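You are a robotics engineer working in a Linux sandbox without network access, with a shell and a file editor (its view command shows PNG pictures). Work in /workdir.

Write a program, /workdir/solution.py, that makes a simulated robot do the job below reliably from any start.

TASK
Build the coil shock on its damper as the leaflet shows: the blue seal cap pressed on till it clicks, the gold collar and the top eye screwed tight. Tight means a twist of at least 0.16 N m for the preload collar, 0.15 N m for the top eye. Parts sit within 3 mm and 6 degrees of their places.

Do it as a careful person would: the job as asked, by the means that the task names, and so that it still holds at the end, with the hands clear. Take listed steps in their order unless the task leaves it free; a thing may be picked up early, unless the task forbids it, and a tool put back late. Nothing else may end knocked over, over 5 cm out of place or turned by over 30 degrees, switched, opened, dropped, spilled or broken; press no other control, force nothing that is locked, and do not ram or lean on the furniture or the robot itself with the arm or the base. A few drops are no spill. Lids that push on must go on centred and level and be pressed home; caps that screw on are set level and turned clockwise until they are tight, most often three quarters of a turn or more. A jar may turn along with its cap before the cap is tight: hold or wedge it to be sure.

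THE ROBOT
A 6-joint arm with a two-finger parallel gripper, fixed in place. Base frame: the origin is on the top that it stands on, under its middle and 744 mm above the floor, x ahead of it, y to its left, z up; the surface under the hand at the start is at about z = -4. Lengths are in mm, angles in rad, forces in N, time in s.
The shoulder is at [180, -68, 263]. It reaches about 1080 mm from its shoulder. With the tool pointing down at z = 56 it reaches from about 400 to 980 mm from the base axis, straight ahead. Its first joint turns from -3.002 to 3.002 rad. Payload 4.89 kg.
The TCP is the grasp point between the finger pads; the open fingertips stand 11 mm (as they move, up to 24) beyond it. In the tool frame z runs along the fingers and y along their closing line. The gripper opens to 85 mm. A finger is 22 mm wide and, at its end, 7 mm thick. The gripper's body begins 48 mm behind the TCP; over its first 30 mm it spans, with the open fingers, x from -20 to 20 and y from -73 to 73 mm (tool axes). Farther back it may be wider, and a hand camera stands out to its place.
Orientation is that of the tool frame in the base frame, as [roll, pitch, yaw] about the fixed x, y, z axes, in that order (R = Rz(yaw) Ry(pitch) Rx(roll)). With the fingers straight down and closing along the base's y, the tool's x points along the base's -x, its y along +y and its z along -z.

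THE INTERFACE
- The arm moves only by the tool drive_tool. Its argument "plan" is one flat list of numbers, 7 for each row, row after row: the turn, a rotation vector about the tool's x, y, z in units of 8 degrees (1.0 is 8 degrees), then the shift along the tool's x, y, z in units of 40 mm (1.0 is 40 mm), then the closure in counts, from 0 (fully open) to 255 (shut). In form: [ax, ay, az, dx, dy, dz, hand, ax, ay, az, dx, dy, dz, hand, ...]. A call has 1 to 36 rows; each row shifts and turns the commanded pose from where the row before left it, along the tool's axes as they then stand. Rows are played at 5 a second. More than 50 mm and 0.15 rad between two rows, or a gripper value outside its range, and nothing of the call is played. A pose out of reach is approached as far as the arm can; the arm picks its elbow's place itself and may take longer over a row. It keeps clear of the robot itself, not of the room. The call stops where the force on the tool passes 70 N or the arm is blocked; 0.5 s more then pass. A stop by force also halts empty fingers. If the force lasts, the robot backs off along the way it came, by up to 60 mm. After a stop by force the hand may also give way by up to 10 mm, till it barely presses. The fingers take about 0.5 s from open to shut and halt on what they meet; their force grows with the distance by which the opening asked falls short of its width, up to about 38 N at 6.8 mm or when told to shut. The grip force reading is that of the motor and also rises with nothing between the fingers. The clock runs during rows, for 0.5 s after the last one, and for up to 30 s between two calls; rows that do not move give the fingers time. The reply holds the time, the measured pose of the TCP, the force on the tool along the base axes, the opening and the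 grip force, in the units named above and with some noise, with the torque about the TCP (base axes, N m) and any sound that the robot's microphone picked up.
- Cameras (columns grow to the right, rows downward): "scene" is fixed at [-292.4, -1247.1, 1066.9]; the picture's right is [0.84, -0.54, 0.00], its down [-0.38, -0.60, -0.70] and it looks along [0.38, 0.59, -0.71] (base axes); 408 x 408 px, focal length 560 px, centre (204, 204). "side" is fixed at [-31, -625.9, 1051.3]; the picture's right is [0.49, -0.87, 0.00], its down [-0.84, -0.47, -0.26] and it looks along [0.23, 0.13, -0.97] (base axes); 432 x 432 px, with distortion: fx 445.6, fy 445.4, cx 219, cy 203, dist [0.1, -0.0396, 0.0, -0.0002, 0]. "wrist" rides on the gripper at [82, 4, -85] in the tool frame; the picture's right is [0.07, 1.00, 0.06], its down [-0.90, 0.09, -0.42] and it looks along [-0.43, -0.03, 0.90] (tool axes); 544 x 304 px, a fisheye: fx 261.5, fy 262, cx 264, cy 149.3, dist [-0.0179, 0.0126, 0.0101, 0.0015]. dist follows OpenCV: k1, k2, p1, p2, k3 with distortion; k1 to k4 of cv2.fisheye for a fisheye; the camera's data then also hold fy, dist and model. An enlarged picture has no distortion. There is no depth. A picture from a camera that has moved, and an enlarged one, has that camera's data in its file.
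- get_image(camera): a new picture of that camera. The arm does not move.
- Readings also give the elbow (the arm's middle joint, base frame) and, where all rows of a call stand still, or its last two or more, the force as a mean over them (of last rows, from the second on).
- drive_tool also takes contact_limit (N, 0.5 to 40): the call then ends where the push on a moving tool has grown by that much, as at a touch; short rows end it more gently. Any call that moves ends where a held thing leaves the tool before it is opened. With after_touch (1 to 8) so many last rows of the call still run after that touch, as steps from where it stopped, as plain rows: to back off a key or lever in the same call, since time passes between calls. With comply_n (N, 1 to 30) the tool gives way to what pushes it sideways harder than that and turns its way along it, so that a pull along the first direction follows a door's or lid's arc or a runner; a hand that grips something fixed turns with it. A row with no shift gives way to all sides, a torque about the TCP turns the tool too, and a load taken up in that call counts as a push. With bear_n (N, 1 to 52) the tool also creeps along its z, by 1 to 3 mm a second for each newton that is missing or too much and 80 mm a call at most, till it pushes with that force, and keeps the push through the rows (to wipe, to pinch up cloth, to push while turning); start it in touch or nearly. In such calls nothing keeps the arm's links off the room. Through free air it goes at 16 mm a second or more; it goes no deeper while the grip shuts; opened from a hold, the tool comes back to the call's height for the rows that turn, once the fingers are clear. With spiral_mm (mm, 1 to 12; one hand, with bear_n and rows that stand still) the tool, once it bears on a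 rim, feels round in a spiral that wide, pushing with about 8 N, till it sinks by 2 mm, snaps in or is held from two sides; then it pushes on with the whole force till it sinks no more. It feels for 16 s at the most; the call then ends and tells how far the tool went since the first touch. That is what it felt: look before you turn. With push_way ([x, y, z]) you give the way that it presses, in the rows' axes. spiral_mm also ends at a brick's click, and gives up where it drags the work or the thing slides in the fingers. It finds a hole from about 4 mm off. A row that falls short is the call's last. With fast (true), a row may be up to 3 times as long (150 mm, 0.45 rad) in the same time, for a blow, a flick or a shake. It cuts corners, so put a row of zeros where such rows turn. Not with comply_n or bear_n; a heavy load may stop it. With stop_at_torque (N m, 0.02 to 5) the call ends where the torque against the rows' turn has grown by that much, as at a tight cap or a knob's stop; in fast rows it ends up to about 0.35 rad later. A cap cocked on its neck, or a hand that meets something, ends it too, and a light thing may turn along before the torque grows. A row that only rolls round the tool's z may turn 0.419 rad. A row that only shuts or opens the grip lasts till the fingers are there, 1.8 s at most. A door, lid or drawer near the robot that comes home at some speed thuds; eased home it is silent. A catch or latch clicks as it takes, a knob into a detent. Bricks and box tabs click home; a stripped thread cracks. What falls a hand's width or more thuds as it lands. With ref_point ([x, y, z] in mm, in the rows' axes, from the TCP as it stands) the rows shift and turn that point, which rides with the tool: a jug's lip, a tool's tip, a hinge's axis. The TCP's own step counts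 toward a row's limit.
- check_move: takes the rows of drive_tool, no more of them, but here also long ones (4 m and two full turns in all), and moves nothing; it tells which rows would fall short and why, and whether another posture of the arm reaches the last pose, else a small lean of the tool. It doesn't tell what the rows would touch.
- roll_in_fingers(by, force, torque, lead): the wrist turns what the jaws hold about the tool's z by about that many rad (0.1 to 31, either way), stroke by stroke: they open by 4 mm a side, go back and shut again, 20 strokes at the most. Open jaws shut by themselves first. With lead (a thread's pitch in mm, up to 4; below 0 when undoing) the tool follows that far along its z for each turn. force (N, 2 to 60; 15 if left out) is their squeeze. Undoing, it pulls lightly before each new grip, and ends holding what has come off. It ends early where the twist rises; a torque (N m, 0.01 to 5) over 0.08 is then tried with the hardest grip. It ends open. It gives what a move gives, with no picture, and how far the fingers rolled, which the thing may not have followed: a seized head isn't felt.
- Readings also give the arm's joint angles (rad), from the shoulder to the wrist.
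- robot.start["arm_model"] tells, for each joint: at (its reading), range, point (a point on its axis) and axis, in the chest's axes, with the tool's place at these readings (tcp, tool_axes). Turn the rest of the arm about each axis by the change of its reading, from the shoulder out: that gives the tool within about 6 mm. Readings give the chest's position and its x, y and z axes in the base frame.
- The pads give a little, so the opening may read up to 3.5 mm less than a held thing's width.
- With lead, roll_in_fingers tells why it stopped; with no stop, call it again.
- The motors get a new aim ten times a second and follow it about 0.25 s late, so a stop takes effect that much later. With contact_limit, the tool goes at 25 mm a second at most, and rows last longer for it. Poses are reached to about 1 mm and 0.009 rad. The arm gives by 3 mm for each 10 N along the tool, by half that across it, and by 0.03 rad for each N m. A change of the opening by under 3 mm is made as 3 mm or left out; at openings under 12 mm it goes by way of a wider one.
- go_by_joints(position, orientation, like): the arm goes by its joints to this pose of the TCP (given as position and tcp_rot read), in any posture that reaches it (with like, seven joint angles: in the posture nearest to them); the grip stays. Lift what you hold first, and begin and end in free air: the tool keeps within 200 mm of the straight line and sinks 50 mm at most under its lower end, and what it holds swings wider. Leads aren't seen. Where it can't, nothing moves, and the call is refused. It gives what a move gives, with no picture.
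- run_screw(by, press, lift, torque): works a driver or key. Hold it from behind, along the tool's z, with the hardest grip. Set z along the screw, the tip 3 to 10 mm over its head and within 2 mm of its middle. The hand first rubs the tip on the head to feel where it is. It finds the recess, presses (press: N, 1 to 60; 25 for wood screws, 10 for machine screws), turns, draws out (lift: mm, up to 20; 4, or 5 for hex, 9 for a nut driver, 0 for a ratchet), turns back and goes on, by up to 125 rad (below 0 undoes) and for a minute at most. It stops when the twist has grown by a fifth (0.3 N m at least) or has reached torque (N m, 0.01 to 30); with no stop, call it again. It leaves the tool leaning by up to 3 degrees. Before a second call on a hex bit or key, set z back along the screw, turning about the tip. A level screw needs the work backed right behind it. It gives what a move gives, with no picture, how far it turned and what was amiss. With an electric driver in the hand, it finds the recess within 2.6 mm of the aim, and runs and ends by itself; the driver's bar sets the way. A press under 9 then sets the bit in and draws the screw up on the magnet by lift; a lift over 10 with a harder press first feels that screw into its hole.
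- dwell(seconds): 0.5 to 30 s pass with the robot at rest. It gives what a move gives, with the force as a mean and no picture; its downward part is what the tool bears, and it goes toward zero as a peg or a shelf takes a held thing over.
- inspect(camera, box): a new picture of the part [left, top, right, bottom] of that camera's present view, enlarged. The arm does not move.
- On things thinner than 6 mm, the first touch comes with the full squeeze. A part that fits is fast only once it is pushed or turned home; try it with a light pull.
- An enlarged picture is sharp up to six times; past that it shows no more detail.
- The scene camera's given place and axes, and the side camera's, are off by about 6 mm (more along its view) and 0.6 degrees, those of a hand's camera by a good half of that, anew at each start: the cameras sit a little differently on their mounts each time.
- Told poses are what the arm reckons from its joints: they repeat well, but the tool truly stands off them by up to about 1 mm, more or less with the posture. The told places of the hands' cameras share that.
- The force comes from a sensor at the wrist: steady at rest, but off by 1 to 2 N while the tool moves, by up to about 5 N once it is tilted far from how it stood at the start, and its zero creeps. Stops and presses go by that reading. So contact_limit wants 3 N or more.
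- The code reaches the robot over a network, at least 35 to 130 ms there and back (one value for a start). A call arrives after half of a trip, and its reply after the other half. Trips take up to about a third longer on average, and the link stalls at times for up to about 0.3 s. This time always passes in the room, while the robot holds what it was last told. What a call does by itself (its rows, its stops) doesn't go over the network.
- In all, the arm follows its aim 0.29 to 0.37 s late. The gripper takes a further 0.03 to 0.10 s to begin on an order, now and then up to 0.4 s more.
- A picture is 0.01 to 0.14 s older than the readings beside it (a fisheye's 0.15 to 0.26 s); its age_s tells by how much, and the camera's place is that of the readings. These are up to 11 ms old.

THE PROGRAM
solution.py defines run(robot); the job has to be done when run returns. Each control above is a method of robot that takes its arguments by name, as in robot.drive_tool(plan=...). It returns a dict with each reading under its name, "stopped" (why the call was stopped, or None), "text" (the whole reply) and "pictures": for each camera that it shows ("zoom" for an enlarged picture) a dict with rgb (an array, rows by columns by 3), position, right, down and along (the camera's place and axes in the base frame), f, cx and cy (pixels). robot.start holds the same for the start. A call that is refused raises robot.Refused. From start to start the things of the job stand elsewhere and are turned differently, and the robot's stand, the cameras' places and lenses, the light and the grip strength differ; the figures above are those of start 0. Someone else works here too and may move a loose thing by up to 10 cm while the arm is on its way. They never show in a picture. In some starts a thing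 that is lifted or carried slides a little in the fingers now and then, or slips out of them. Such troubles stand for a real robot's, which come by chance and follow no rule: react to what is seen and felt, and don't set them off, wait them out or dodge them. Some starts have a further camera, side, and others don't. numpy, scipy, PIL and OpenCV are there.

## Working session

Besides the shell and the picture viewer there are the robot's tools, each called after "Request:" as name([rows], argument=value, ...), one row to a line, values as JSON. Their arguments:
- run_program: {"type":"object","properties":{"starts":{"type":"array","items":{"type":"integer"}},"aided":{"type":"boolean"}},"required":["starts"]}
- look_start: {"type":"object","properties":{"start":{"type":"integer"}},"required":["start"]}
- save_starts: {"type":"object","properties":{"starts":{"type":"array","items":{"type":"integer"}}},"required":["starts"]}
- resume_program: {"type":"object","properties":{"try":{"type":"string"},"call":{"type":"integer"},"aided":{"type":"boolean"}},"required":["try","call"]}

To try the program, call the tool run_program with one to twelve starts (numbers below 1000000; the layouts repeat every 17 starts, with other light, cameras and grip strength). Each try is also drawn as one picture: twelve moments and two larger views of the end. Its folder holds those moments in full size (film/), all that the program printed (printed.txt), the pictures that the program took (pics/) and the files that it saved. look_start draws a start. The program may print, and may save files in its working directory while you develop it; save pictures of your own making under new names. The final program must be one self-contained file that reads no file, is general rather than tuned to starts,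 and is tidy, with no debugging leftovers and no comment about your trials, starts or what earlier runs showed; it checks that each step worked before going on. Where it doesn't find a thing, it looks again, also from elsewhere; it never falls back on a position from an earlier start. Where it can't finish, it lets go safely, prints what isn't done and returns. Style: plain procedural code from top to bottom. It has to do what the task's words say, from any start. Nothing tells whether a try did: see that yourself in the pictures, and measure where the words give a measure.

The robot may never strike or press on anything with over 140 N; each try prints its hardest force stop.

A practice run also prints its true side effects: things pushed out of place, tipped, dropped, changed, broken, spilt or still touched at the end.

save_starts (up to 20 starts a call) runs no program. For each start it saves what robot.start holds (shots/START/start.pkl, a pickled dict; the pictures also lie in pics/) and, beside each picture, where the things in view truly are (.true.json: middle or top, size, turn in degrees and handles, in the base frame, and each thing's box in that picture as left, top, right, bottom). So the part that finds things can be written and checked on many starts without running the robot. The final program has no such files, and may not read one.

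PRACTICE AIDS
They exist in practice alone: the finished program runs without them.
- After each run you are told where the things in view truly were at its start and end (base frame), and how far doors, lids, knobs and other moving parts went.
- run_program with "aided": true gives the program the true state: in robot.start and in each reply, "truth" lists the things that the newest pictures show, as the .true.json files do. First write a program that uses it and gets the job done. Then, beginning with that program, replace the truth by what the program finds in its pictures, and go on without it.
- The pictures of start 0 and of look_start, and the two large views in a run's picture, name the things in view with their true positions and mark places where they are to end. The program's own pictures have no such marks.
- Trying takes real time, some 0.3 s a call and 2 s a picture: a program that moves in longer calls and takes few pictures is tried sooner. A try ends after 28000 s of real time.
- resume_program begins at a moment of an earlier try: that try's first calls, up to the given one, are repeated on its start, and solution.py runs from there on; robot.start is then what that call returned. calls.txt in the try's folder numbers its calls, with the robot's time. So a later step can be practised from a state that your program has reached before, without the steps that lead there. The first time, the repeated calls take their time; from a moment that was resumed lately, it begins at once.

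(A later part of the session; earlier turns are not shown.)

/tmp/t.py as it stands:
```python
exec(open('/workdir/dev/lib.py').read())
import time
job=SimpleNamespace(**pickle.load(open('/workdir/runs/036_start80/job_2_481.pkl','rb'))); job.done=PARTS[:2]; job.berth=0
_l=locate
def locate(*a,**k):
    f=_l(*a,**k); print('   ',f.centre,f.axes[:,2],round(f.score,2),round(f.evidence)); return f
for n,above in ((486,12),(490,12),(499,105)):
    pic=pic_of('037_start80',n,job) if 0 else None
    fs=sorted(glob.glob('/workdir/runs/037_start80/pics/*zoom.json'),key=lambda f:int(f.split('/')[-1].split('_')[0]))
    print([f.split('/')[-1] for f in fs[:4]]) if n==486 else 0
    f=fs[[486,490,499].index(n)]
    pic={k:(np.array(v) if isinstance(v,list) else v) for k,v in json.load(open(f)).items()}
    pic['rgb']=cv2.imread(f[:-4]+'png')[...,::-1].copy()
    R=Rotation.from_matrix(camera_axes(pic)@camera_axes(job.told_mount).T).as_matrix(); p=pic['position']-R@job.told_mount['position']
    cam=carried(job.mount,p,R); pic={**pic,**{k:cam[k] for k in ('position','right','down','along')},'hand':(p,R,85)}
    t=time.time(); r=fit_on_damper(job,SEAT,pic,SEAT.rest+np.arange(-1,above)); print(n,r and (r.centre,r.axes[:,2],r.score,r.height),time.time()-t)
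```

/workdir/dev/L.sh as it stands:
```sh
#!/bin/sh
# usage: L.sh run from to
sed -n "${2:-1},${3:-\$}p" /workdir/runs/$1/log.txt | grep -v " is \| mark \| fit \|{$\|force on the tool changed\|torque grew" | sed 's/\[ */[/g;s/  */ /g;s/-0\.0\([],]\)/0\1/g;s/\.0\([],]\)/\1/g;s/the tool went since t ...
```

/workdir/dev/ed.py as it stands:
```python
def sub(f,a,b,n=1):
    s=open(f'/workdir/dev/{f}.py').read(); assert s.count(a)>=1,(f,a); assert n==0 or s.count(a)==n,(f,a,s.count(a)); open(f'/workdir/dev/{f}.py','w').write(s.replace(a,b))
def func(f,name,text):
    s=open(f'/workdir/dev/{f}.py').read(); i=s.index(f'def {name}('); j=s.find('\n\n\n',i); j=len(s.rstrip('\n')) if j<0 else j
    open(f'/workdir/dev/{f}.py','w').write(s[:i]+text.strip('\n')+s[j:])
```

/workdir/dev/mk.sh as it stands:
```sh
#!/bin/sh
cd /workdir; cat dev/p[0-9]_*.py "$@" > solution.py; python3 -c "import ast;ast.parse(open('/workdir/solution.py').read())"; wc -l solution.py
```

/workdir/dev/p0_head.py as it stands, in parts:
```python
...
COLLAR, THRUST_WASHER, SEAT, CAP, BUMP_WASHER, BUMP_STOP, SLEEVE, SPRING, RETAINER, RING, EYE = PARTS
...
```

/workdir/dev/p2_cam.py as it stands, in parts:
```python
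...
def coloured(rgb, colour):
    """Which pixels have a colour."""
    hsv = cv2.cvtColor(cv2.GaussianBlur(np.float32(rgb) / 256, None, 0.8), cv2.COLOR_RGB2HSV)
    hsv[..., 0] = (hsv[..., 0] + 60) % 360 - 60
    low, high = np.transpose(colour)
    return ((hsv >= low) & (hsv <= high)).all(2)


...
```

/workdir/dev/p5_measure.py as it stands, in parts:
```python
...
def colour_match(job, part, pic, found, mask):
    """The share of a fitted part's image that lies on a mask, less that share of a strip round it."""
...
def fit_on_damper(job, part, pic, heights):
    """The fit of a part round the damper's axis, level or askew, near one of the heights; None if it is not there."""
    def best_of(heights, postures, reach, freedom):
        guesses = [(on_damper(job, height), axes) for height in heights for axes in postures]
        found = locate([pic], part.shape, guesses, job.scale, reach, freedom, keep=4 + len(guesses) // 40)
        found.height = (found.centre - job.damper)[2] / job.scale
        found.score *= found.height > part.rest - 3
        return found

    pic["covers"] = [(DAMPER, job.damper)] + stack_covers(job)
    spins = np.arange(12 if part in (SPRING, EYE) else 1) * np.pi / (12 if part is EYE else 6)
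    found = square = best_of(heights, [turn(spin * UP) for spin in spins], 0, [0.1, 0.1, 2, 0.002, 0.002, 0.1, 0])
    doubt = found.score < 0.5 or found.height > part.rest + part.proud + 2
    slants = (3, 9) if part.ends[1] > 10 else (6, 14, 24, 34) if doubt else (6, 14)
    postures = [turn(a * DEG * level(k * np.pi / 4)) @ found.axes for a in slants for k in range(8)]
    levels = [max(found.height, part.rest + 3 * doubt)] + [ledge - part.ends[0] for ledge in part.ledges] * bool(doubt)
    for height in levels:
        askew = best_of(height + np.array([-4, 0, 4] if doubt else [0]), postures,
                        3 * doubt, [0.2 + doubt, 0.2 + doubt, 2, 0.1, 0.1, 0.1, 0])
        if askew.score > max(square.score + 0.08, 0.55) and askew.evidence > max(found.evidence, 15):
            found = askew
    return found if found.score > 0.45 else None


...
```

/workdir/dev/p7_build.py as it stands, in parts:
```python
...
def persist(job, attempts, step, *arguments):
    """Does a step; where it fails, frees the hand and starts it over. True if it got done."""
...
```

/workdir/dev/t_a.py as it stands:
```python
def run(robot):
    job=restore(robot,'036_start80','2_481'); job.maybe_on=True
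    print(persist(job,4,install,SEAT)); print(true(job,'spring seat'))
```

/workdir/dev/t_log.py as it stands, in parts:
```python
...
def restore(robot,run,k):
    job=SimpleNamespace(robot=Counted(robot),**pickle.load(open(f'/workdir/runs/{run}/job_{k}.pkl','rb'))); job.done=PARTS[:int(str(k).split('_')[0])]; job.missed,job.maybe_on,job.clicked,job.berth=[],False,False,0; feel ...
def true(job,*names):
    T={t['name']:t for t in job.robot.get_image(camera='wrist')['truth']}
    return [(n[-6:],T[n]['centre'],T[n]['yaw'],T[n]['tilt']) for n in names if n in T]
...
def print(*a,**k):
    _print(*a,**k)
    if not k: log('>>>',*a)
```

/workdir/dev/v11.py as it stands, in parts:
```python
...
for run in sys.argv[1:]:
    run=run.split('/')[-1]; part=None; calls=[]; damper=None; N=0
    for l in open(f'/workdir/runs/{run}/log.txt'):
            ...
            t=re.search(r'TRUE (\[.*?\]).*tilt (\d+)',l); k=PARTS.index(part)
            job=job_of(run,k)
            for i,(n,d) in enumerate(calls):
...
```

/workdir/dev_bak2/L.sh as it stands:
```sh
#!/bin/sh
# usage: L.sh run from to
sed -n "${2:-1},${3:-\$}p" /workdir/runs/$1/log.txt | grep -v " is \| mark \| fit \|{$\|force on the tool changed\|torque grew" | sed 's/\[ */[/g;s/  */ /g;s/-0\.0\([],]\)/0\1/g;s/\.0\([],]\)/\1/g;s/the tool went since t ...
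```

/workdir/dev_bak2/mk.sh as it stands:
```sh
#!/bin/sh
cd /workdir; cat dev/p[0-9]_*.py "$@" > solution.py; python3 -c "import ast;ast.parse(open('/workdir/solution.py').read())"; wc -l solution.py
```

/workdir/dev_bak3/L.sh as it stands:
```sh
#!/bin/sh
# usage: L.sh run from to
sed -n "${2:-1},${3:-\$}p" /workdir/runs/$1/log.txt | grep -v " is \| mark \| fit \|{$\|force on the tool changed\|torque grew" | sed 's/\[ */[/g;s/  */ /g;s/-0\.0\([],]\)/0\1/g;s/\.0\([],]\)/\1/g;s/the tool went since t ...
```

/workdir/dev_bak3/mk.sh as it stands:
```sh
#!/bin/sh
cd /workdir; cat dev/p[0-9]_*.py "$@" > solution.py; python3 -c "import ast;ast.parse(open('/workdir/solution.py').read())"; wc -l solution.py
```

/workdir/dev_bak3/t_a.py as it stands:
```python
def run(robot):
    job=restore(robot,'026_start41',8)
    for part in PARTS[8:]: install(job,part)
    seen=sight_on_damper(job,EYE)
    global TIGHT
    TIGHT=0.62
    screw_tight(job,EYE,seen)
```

```bash
cd /workdir; dev/mk.sh dev/t_log.py dev/t_a.py; sed -e 's/job=job_of(run,k)/job=job_of(run,k); job.damper=damper if damper is not None else job.damper\n            if part is EYE or (part.proud and seenk.count(k)==0): seenk.append(k); part=None; continue\n            job.done=PARTS[:k+1]; part=PARTS[k+1]/; s/on=np.linalg.norm.*/on=False/; s/part=None; calls=\[\]; damper=None/seenk=[]; &/' dev/v11.py > /tmp/v12.py; (python3 /tmp/v12.py runs/036_start{59,67,72,73,74,75,79,81} > /tmp/o1 2>&1 &  python3 /tmp/v12.py runs/034_start{37,44,55,60,69,70,71} > /tmp/o2 2>&1; wait); cat /tmp/o1 /tmp/o2
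```

```text
1830 solution.py
036_start59 450 0 thrust washer OFF [ 246. -468.   72.] 0 -> ([246.0, -468.7, 77.2], 0, 0.49, 8)
036_start59 876 0 rebound ring OFF [ 246. -469.  164.] 0 -> ([242.3, -472.4, 193.4], 37, 0.58, 21)
036_start59 10
036_start67 399 0 thrust washer OFF [ 193. -404.   75.] 0 -> ([193.3, -405.0, 80.3], 3, 0.6, 17)
036_start67 832 0 rebound ring OFF [ 192. -404.  169.] 2 -> ([191.1, -403.5, 197.3], 36, 0.57, 20)
036_start67 10
036_start72 331 0 thrust washer OFF [290. 556.  70.] 0 -> ([292.6, 555.8, 76.5], 0, 0.52, 10)
036_start72 541 0 bump stop OFF [290. 556. 114.] 0 -> ([291.8, 559.5, 174.4], 22, 0.78, 57)
036_start72 10
036_start73 385 0 thrust washer OFF [ 226. -550.   67.] 0 -> ([222.3, -554.5, 78.4], 1, 0.58, 22)
036_start73 10
036_start74 389 0 thrust washer OFF [ 349. -458.   67.] 0 -> ([348.4, -459.3, 70.9], 0, 0.55, 13)
036_start74 10
036_start75 374 0 thrust washer OFF [ 338. -375.   67.] 0 -> ([339.1, -381.5, 78.2], 0, 0.58, 22)
036_start75 545 0 bump washer OFF [ 338. -375.  105.] 0 -> ([337.4, -377.8, 159.1], 34, 0.59, 16)
036_start75 11
036_start79 347 0 thrust washer OFF [ 394. -360.   72.] 0 -> ([399.0, -365.0, 83.0], 1, 0.61, 26)
036_start79 733 0 rebound ring OFF [ 394. -360.  169.] 0 -> ([395.4, -367.7, 207.6], 42, 0.64, 27)
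036_start79 10
036_start81 383 0 thrust washer OFF [ 464. -310.   69.] 0 -> ([466.9, -317.4, 80.8], 1, 0.57, 21)
036_start81 561 0 bump washer OFF [ 464. -310.  105.] 0 -> ([467.8, -309.1, 159.2], 33, 0.62, 22)
036_start81 10
034_start37 390 0 thrust washer OFF [160. 495.  69.] 0 -> ([165.7, 490.4, 79.2], 0, 0.56, 20)
034_start37 10
034_start44 382 0 thrust washer OFF [ 285. -287.   77.] 0 -> ([290.6, -282.4, 88.0], 1, 0.6, 25)
034_start44 783 0 spring retainer OFF [ 286. -286.  132.] 0 -> ([283.1, -282.1, 191.8], 36, 0.56, 25)
034_start44 10
034_start55 316 0 thrust washer OFF [290. 559.  70.] 0 -> ([291.5, 559.0, 76.3], 0, 0.52, 10)
034_start55 532 0 bump stop OFF [290. 559. 114.] 0 -> ([290.9, 557.1, 171.6], 15, 0.56, 22)
034_start55 10
034_start60 415 0 thrust washer OFF [ 233. -489.   77.] 0 -> ([239.5, -493.3, 88.7], 1, 0.57, 21)
034_start60 10
034_start69 345 0 thrust washer OFF [ 252. -470.   64.] 0 -> ([257.7, -473.6, 74.2], 1, 0.58, 23)
034_start69 749 0 rebound ring OFF [ 252. -470.  154.] 0 -> ([255.2, -471.1, 181.6], 37, 0.55, 18)
034_start69 10
034_start70 321 0 thrust washer OFF [ 415. -387.   73.] 0 -> ([415.4, -386.8, 77.0], 0, 0.74, 10)
034_start70 720 0 spring retainer OFF [ 414. -386.  123.] 0 -> ([412.3, -378.6, 179.2], 35, 0.57, 26)
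034_start70 10
034_start71 343 0 thrust washer OFF [171. 501.  69.] 0 -> ([168.5, 507.7, 79.8], 0, 0.6, 26)
034_start71 10
```

Request:
resume_program(try="036_start80", call=481, aided=true)

```text
start 80: the program ran to its end; ended at 847 s after 64 calls; force stops 0; side effects: none; picture: runs/038_start80/film.png
truly, at the start (base frame, mm): shock damper middle [295.0, -469.0, 90.0], turned -84.0 degrees; thrust washer middle [420.0, -267.0, 18.0], turned 112.0 degrees; spring seat middle [316.0, -266.0, 9.0], turned 16.0 degrees; bump washer middle [213.0, -748.0, 18.0], turned -86.0 degrees; bump stop middle [212.0, -268.0, 14.0], turned -107.0 degrees; dust sleeve middle [346.0, -783.0, 36.0], turned 16.0 degrees; coil spring middle [357.0, -160.0, 46.0], turned -59.0 degrees; spring retainer middle [246.0, -784.0, 9.0], turned -79.0 degrees; rebound ring middle [308.0, -625.0, 9.0], turned 105.0 degrees; preload collar middle [387.0, -738.0, 19.0], turned -162.0 degrees; seal cap middle [267.0, -295.0, 9.0], turned -9.0 degrees; top eye middle [190.0, -642.0, 14.0], turned -106.0 degrees
truly, at the end (base frame, mm): shock damper middle [305.0, -466.0, 90.0], turned -92.0 degrees; thrust washer middle [305.0, -465.0, 76.0], turned 112.0 degrees; spring seat middle [304.0, -465.0, 82.0], turned -21.0 degrees; bump washer middle [213.0, -748.0, 18.0], turned -86.0 degrees; bump stop middle [212.0, -268.0, 14.0], turned -106.0 degrees; dust sleeve middle [346.0, -783.0, 36.0], turned 16.0 degrees; coil spring middle [357.0, -160.0, 46.0], turned -59.0 degrees; spring retainer middle [246.0, -784.0, 9.0], turned -79.0 degrees; rebound ring middle [308.0, -625.0, 9.0], turned 105.0 degrees; preload collar middle [305.0, -466.0, 70.0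], turned -156.0 degrees; seal cap middle [267.0, -295.0, 9.0], turned -9.0 degrees; top eye middle [191.0, -641.0, 14.0], turned -106.0 degrees; collar board middle [300.0, -691.0, 8.0], turned -86.0 degrees; shock leaflet middle [619.0, -375.0, 127.0], turned -92.0 degrees; spring board middle [337.0, -212.0, 8.0], turned -92.0 degrees; teal club shirt middle [430.0, -970.0, 30.0], its own corners (two of the hem, then the upper outer ends) [[490.0, -945.0, -4.0], [440.0, -993.0, -4.0], [325.0, -959.0, -4.0], [406.0, -931.0, -4.0]], the middle of its top edge [415.0, -948.0, 71.0], 17% lying open
Trouble: the spring seat had caught on the damper.
True
[('g seat', [304.0, -465.0, 82.0], -21.0, 0)]
```

```bash
cd /workdir; dev/L.sh 038_start80 | head -50; sed -e 's/^                if bad: print.*/                if r: print("CM",part.name.replace(" ","_"),int(on),round(float(colour_match(job,part,pic,r,coloured(pic["rgb"],part.colour))),2),round(float(r.score),2),run,n,flush=True)/' dev/v11.py > /tmp/v13.py;  sed -e 's/^                if bad: print.*/                if r: print("CM",part.name.replace(" ","_"),int(on),round(float(colour_match(job,part,pic,r,coloured(pic["rgb"],part.colour))),2),round(float(r.score),2),run,n,flush=True)/' /tmp/v12.py > /tmp/v14.py
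(python3 /tmp/v13.py runs/036_start{59,67,72,73,74,75,79,81,82,83,85} runs/034_start* runs/033_start* > /tmp/o1 2>&1 &  python3 /tmp/v14.py runs/034_start{37,44,55,60,69,70,71} runs/036_start{59,67,72,73,74,75,79,81} > /tmp/o2 2>&1; wait); cat /tmp/o1 /tmp/o2 | grep ^CM | python3 -c "
import sys,collections
D=collections.defaultdict(list)
for l in sys.stdin:
    w=l.split(); D[w[1],w[2]].append((float(w[3]),float(w[4]),w[5][:3]+'_'+w[5][9:],w[6]))
for k in sorted(D):
    v=sorted(D[k],reverse=k[1]=='0'); print(k,len(v),v[:3],[x[0] for x in v[3:9]],'med',v[len(v)//2][0],'minscore',min(x[1] for x in v))
"
```

```text
 740 #1 === INSTALL 2 spring seat real 1 cpu 0
 744 #5 } sight_on_damper -> <[308.9 -463.7 104.1] ax[0.46, 0.36, 0.81] score=0.77 height=105.32 f003> TRUE [309, -463, 103] yaw -35.0 tilt 35
 756 #10 reach_in [-1.8 0. 11.7] 107.02 0.94 [0.75 3.89 0.48] -> None head -74 lean 54 gap 67.3
 785 #20 set_down [[[190.2 -369.6 23.8] ..] [[164.2 -414.7 23.8] ..] [[155.1 -466. 23.8] ..]] -> True 
 785 #20 } take_off -> None head -80 lean 54 gap 59.5
 785 #20 >>> Trouble: the spring seat had caught on the damper.
 787 #21 } free_hand -> None head -80 lean 54 gap 59.5
 787 #21 == again 2 spring seat real 41 cpu 3
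 791 #26 } examine -> <[422.9 -554. 0.8] ax[0, 0, 1] score=0.86 merit=0.99 f004> TRUE [423, -553, -1] yaw -27.0 tilt 0
 799 #28 hover spring seat <[422.9 -554. 0.8] ax[0, 0, 1] score=0.86 merit=0.99 f004> [0.9 0.8 0.7 0.6] -> [.. 7.44 0.94] head -12 lean 54 gap 85.3
 814 #39 } pick_up -> <[-10.2 -0. 21.6] ax[0.81, 0, -0.59]> head -12 lean 54 gap 34.3
 816 #41 carry_to_rod spring seat <[-10.2 -0. 21.6] ax[0.81, 0, -0.59]> 0 -> None head -0 lean 54 gap 34.3
 816 #42 } sight_held -> <[-10. -0.1 21.8] ax[0.81, 0, -0.59] score=0.78 f008> head -0 lean 54 gap 34.3
 816 #43 sight_rod -> True [305. -465.8 -3.7]
 829 #50 sink [-13.7 -0.1 24.4] 106 4 5 -> True [-0.3 -1.2] z 104.5
 832 #53 sink [-13.7 -0.1 24.4] 98.00 0.60 -> False [-0.2 -0.2] z 103.8
 835 #54 sink [-13.7 -0.1 24.4] 98.00 0.60 -> True [-0.1 -0.1] z 98.5
 837 #55 sink [-13.7 -0.1 24.4] 86.10 4 5 -> True [-0.3 -0. ] z 85.6
 841 #57 sink [-13.7 -0.1 24.4] 78.10 0.60 -> False [-0.1 -0.1] z 80.6
 841 #57 } lower_onto_rod -> True landed 0.5 F [-1.3, -0.5, 1.8]
 846 #63 } sight_on_damper -> <[304.8 -466.6 82.9] ax[0, 0, 1] score=0.83 height=84.60 f011> TRUE [304, -465, 82] yaw -21.0 tilt 0
 846 #63 >>> True
 846 #64 >>> [('g seat', [304, -465, 82], -21, 0)]
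('bump_stop', '0') 2 [(-0.0, 0.78, '036_72', '541'), (-0.01, 0.56, '034_55', '532')] [] med -0.01 minscore 0.56
('bump_stop', '1') 35 [(0.59, 0.74, '033_37', '535'), (0.64, 0.71, '034_37', '655'), (0.67, 0.75, '033_39', '553')] [0.77, 0.8, 0.81, 0.82, 0.82, 0.82] med 0.87 minscore 0.65
('bump_washer', '0') 2 [(0.0, 0.59, '036_75', '545'), (-0.03, 0.62, '036_81', '561')] [] med -0.03 minscore 0.59
('bump_washer', '1') 35 [(0.42, 0.84, '036_74', '585'), (0.44, 0.77, '033_53', '582'), (0.49, 0.85, '033_47', '597')] [0.73, 0.73, 0.74, 0.74, 0.74, 0.74] med 0.75 minscore 0.71
('coil_spring', '1') 36 [(0.14, 0.79, '036_73', '742'), (0.21, 0.76, '034_60', '786'), (0.29, 0.77, '034_71', '685')] [0.3, 0.3, 0.32, 0.35, 0.36, 0.36] med 0.47 minscore 0.68
('dust_sleeve', '1') 35 [(0.66, 0.87, '033_44', '630'), (0.67, 0.87, '034_44', '739'), (0.85, 0.88, '036_74', '684')] [0.87, 0.88, 0.88, 0.89, 0.89, 0.89] med 0.91 minscore 0.84
('preload_collar', '1') 70 [(0.32, 0.72, '034_71', '343'), (0.32, 0.73, '034_59', '159'), (0.33, 0.7, '036_59', '152')] [0.34, 0.36, 0.36, 0.36, 0.36, 0.37] med 0.48 minscore 0.6
('rebound_ring', '0') 4 [(0.12, 0.57, '036_67', '832'), (0.0, 0.64, '036_79', '733'), (0.0, 0.58, '036_59', '876')] [0.0] med 0.0 minscore 0.55
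('rebound_ring', '1') 35 [(0.7, 0.59, '036_67', '904'), (0.71, 0.64, '034_67', '940'), (0.75, 0.62, '033_39', '830')] [0.85, 0.85, 0.85, 0.85, 0.85, 0.86] med 0.86 minscore 0.53
('seal_cap', '1') 70 [(0.83, 0.76, '033_58', '433'), (0.83, 0.8, '034_68', '521'), (0.83, 0.86, '034_68', '540')] [0.84, 0.84, 0.84, 0.84, 0.84, 0.84] med 0.85 minscore 0.72
('spring_retainer', '0') 2 [(0.13, 0.57, '034_70', '720'), (-0.23, 0.56, '034_44', '783')] [] med -0.23 minscore 0.56
('spring_retainer', '1') 55 [(0.38, 0.82, '033_53', '758'), (0.51, 0.88, '033_47', '788'), (0.76, 0.88, '034_55', '749')] [0.87, 0.87, 0.88, 0.89, 0.89, 0.89] med 0.91 minscore 0.8
('spring_seat', '1') 35 [(0.39, 0.82, '033_66', '388'), (0.44, 0.75, '033_53', '462'), (0.45, 0.74, '033_46', '426')] [0.45, 0.46, 0.46, 0.46, 0.47, 0.47] med 0.54 minscore 0.74
('thrust_washer', '0') 15 [(-0.0, 0.74, '034_70', '321'), (-0.0, 0.6, '034_71', '343'), (-0.0, 0.58, '036_75', '374')] [-0.0, -0.01, -0.01, -0.01, -0.01, -0.01] med -0.01 minscore 0.49
('thrust_washer', '1') 35 [(0.44, 0.69, '033_53', '416'), (0.46, 0.82, '033_47', '404'), (0.61, 0.82, '036_85', '602')] [0.62, 0.62, 0.63, 0.63, 0.63, 0.63] med 0.64 minscore 0.69
('top_eye', '1') 66 [(0.53, 0.77, '033_53', '974'), (0.6, 0.73, '034_68', '1071'), (0.66, 0.79, '034_70', '998')] [0.67, 0.67, 0.67, 0.68, 0.72, 0.73] med 0.82 minscore 0.7
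```

```bash
cd /workdir; cat > /tmp/e.py <<'EOF'
exec(open('/workdir/dev/ed.py').read())
sub('p5_measure','''        found.score *= found.height > part.rest - 3
''','''        if found.height < part.rest - 3 or colour_match(job, part, pic, found, coloured(pic["rgb"], part.colour)) < 0.05:
            found.score = found.evidence = 0.0
''')
sub('p5_measure','max(square.score + 0.08, 0.55)','max(square.score + 0.08, 0.58)')
EOF
python3 /tmp/e.py; dev/mk.sh dev/t_log.py; python3 /tmp/t.py | grep -v "^   "; (python3 dev/v11.py runs/034_start{45,48,68} runs/036_start{73,75} runs/033_start{44,53} > /tmp/o1 2>&1 &  python3 /tmp/v12.py runs/034_start{44,55,69,70} runs/036_start{67,72,79} > /tmp/o2 2>&1; wait); cat /tmp/o1 /tmp/o2; ls runs/034_start48/*.pkl runs/034_start68/*.pkl; dev/L.sh 034_start48 | grep -n "INSTALL 8" ; dev/L.sh 034_start48 | sed -n '/INSTALL 8/,/INSTALL 9/p' | grep "sight_on\|again\|Trouble"; dev/L.sh 034_start68 | sed -n '/INSTALL 8/,/INSTALL 9/p' | grep "sight_on\|again\|Trouble"
```

```text
1828 solution.py
['534_zoom.json', '538_zoom.json', '547_zoom.json', '551_zoom.json']
486 (array([ 308.86, -463.58,  103.77]), array([0.46, 0.36, 0.81]), np.float64(0.7769760946723051), np.float64(104.98036712842966)) 1.9044041633605957
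490 (array([ 307.64, -463.79,  104.58]), array([0.44, 0.38, 0.81]), np.float64(0.6156447601894759), np.float64(105.77180225480306)) 1.8247737884521484
499 (array([ 309.36, -461.88,  104.68]), array([0.42, 0.36, 0.83]), np.float64(0.7834493603429709), np.float64(105.87842396491963)) 2.3005454540252686
034_start45 23
034_start48 22
034_start68 17
036_start73 14
036_start75 15
033_start44 17
033_start53 14
034_start44 10
034_start55 10
034_start69 10
034_start70 10
036_start67 10
036_start72 10
036_start79 10
runs/034_start48/job_0.pkl
runs/034_start48/job_1.pkl
runs/034_start48/job_10.pkl
runs/034_start48/job_2.pkl
runs/034_start48/job_3.pkl
runs/034_start48/job_4.pkl
runs/034_start48/job_5.pkl
runs/034_start48/job_6.pkl
runs/034_start48/job_7.pkl
runs/034_start48/job_8.pkl
runs/034_start48/job_8_859.pkl
runs/034_start48/job_8_890.pkl
runs/034_start48/job_8_925.pkl
runs/034_start48/job_8_959.pkl
runs/034_start48/job_9.pkl
runs/034_start68/job_0.pkl
runs/034_start68/job_1.pkl
runs/034_start68/job_10.pkl
runs/034_start68/job_2.pkl
runs/034_start68/job_3.pkl
runs/034_start68/job_4.pkl
runs/034_start68/job_5.pkl
runs/034_start68/job_6.pkl
runs/034_start68/job_7.pkl
runs/034_start68/job_8.pkl
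runs/034_start68/job_8_820.pkl
runs/034_start68/job_9.pkl
191: 1072 #786 === INSTALL 8 spring retainer real 1314 cpu 70
 1124 #829 } sight_on_damper -> <[143.9 -518.4 164.8] ax[0.06, 0.11, 0.99] score=0.86 height=167.58 f117> TRUE [143, -518, 163] yaw -44.0 tilt 8
 1153 #849 } sight_on_damper -> <[143.5 -518.4 163.4] ax[0.06, 0.11, 0.99] score=0.88 height=166.25 f119> TRUE [143, -518, 163] yaw -44.0 tilt 8
 1167 #856 >>> Trouble: the fingers missed the spring retainer on the damper.
 1172 #859 == again 8 spring retainer real 1409 cpu 74
 1175 #863 } sight_on_damper -> <[144.4 -518. 163.6] ax[0.04, 0.14, 0.99] score=0.90 height=166.42 f121> TRUE [144, -518, 163] yaw -47.0 tilt 9
 1202 #880 } sight_on_damper -> <[143.7 -518.2 163.7] ax[0.03, 0.14, 0.99] score=0.88 height=166.49 f123> TRUE [144, -518, 163] yaw -47.0 tilt 9
 1215 #887 >>> Trouble: the fingers missed the spring retainer on the damper.
 1220 #890 == again 8 spring retainer real 1456 cpu 76
 1223 #894 } sight_on_damper -> <[144.3 -517.9 163. ] ax[0.04, 0.12, 0.99] score=0.90 height=165.79 f125> TRUE [143, -518, 163] yaw -51.0 tilt 7
 1251 #912 } sight_on_damper -> <[143.8 -518.5 163.4] ax[0.02, 0.11, 0.99] score=0.90 height=166.23 f127> TRUE [144, -518, 163] yaw -50.0 tilt 7
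 1268 #922 >>> Trouble: the fingers missed the spring retainer on the damper.
 1273 #925 == again 8 spring retainer real 1506 cpu 78
 1277 #929 } sight_on_damper -> <[144.4 -517.8 163.3] ax[0.03, 0.12, 0.99] score=0.86 height=166.12 f129> TRUE [144, -518, 163] yaw -52.0 tilt 7
 1303 #945 } sight_on_damper -> <[143.8 -518.6 163.8] ax[0, 0.12, 0.99] score=0.88 height=166.57 f131> TRUE [144, -518, 163] yaw -52.0 tilt 8
 1320 #956 >>> Trouble: the fingers missed the spring retainer on the damper.
 1325 #959 == again 8 spring retainer real 1554 cpu 80
 1328 #963 } sight_on_damper -> <[144.3 -517.1 160.7] ax[0.01, 0.01, 1] score=0.84 height=163.62 f132> TRUE [144, -517, 160] yaw -53.0 tilt 2
 1199 #794 } sight_on_damper -> <[216. -451.1 162.1] ax[-0.01, 0.12, 0.99] score=0.86 height=166.14 f122> TRUE [216, -450, 163] yaw 150.0 tilt 7
 1226 #811 } sight_on_damper -> <[216. -451.1 161.3] ax[-0.01, 0.13, 0.99] score=0.90 height=165.28 f124> TRUE [216, -450, 162] yaw 150.0 tilt 7
 1239 #817 >>> Trouble: the fingers missed the spring retainer on the damper.
 1244 #820 == again 8 spring retainer real 1582 cpu 87
 1248 #824 } sight_on_damper -> <[216.4 -450.5 159.6] ax[-0.01, 0, 1] score=0.82 height=163.63 f125> TRUE [216, -450, 160] yaw 149.0 tilt 0
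```

```bash
cd /workdir; cat > dev/t_a.py <<'EOF'
def run(robot):
    job=restore(robot,'034_start48','8_859'); job.maybe_on=True
    print(persist(job,3,install,RETAINER)); print(true(job,'spring retainer','coil spring'))
EOF
dev/mk.sh dev/t_log.py dev/t_a.py
```

```text
1831 solution.py
```

Request:
resume_program(try="034_start48", call=859, aided=true)

```text
start 48: the program ran to its end; ended at 1203 s after 24 calls; force stops 0; side effects: none; picture: runs/039_start48/film.png
truly, at the start (base frame, mm): shock damper middle [136.0, -519.0, 87.0], turned -16.0 degrees; thrust washer middle [294.0, -379.0, 13.0], turned 79.0 degrees; spring seat middle [59.0, -819.0, 4.0], turned 7.0 degrees; bump washer middle [70.0, -767.0, 13.0], turned -109.0 degrees; bump stop middle [145.0, -324.0, 9.0], turned -144.0 degrees; dust sleeve middle [199.0, -627.0, 31.0], turned 172.0 degrees; coil spring middle [238.0, -227.0, 41.0], turned -3.0 degrees; spring retainer middle [223.0, -408.0, 4.0], turned -28.0 degrees; rebound ring middle [54.0, -685.0, 4.0], turned 85.0 degrees; preload collar middle [245.0, -777.0, 13.0], turned 175.0 degrees; seal cap middle [341.0, -239.0, 5.0], turned -161.0 degrees; top eye middle [129.0, -830.0, 6.0], turned 28.0 degrees; collar board middle [163.0, -719.0, 3.0], turned -93.0 degrees
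truly, at the end (base frame, mm): shock damper middle [144.0, -518.0, 87.0], turned -19.0 degrees; thrust washer middle [144.0, -518.0, 73.0], turned 62.0 degrees; spring seat middle [144.0, -518.0, 78.0], turned 98.0 degrees; bump washer middle [143.0, -518.0, 110.0], turned -29.0 degrees; bump stop middle [143.0, -517.0, 120.0], turned -170.0 degrees; dust sleeve middle [144.0, -517.0, 115.0], turned 164.0 degrees; coil spring middle [143.0, -518.0, 118.0], turned -35.0 degrees; spring retainer middle [143.0, -518.0, 160.0], turned -47.0 degrees; rebound ring middle [54.0, -685.0, 4.0], turned 85.0 degrees; preload collar middle [144.0, -518.0, 66.0], turned 152.0 degrees; seal cap middle [144.0, -518.0, 104.0], turned 171.0 degrees; top eye middle [129.0, -830.0, 6.0], turned 28.0 degrees; collar board middle [163.0, -719.0, 3.0], turned -93.0 degrees; shock leaflet middle [526.0, -532.0, 124.0], turned -102.0 degrees; spring board middle [220.0, -312.0, 3.0], turned -100.0 degrees
True
[('tainer', [143.0, -518.0, 160.0], -47.0, 0), ('spring', [143.0, -518.0, 118.0], -35.0, 0)]
```

```bash
cd /workdir; dev/L.sh 039_start48
```

```text
 1173 #1 === INSTALL 8 spring retainer real 943 cpu 1
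 1176 #5 } sight_on_damper -> <[144.6 -518.2 163.4] ax[0.04, 0.14, 0.99] score=0.91 height=166.21 f002> TRUE [144, -518, 163] yaw -47.0 tilt 9
 1194 #15 reach_in [-3.8 0. 12.6] 133.30 0.87 [-0.36 2.78 -0.10] -> None head 60 lean 50 gap 67.2
 1199 #19 } centre_spring -> None head 55 lean 50 gap 60.5
 1202 #23 } sight_on_damper -> <[144. -517.8 160.8] ax[0, 0, 1] score=0.87 height=163.71 f004> TRUE [143, -518, 160] yaw -47.0 tilt 0
 1202 #23 >>> True
 1202 #24 >>> [('tainer', [143, -518, 160], -47, 0), ('spring', [143, -518, 118], -35, 0)]
```

```bash
cd /workdir; rm -rf dev_bak4; cp -r dev dev_bak4; dev/mk.sh dev/t_log.py
```

```text
1828 solution.py
```

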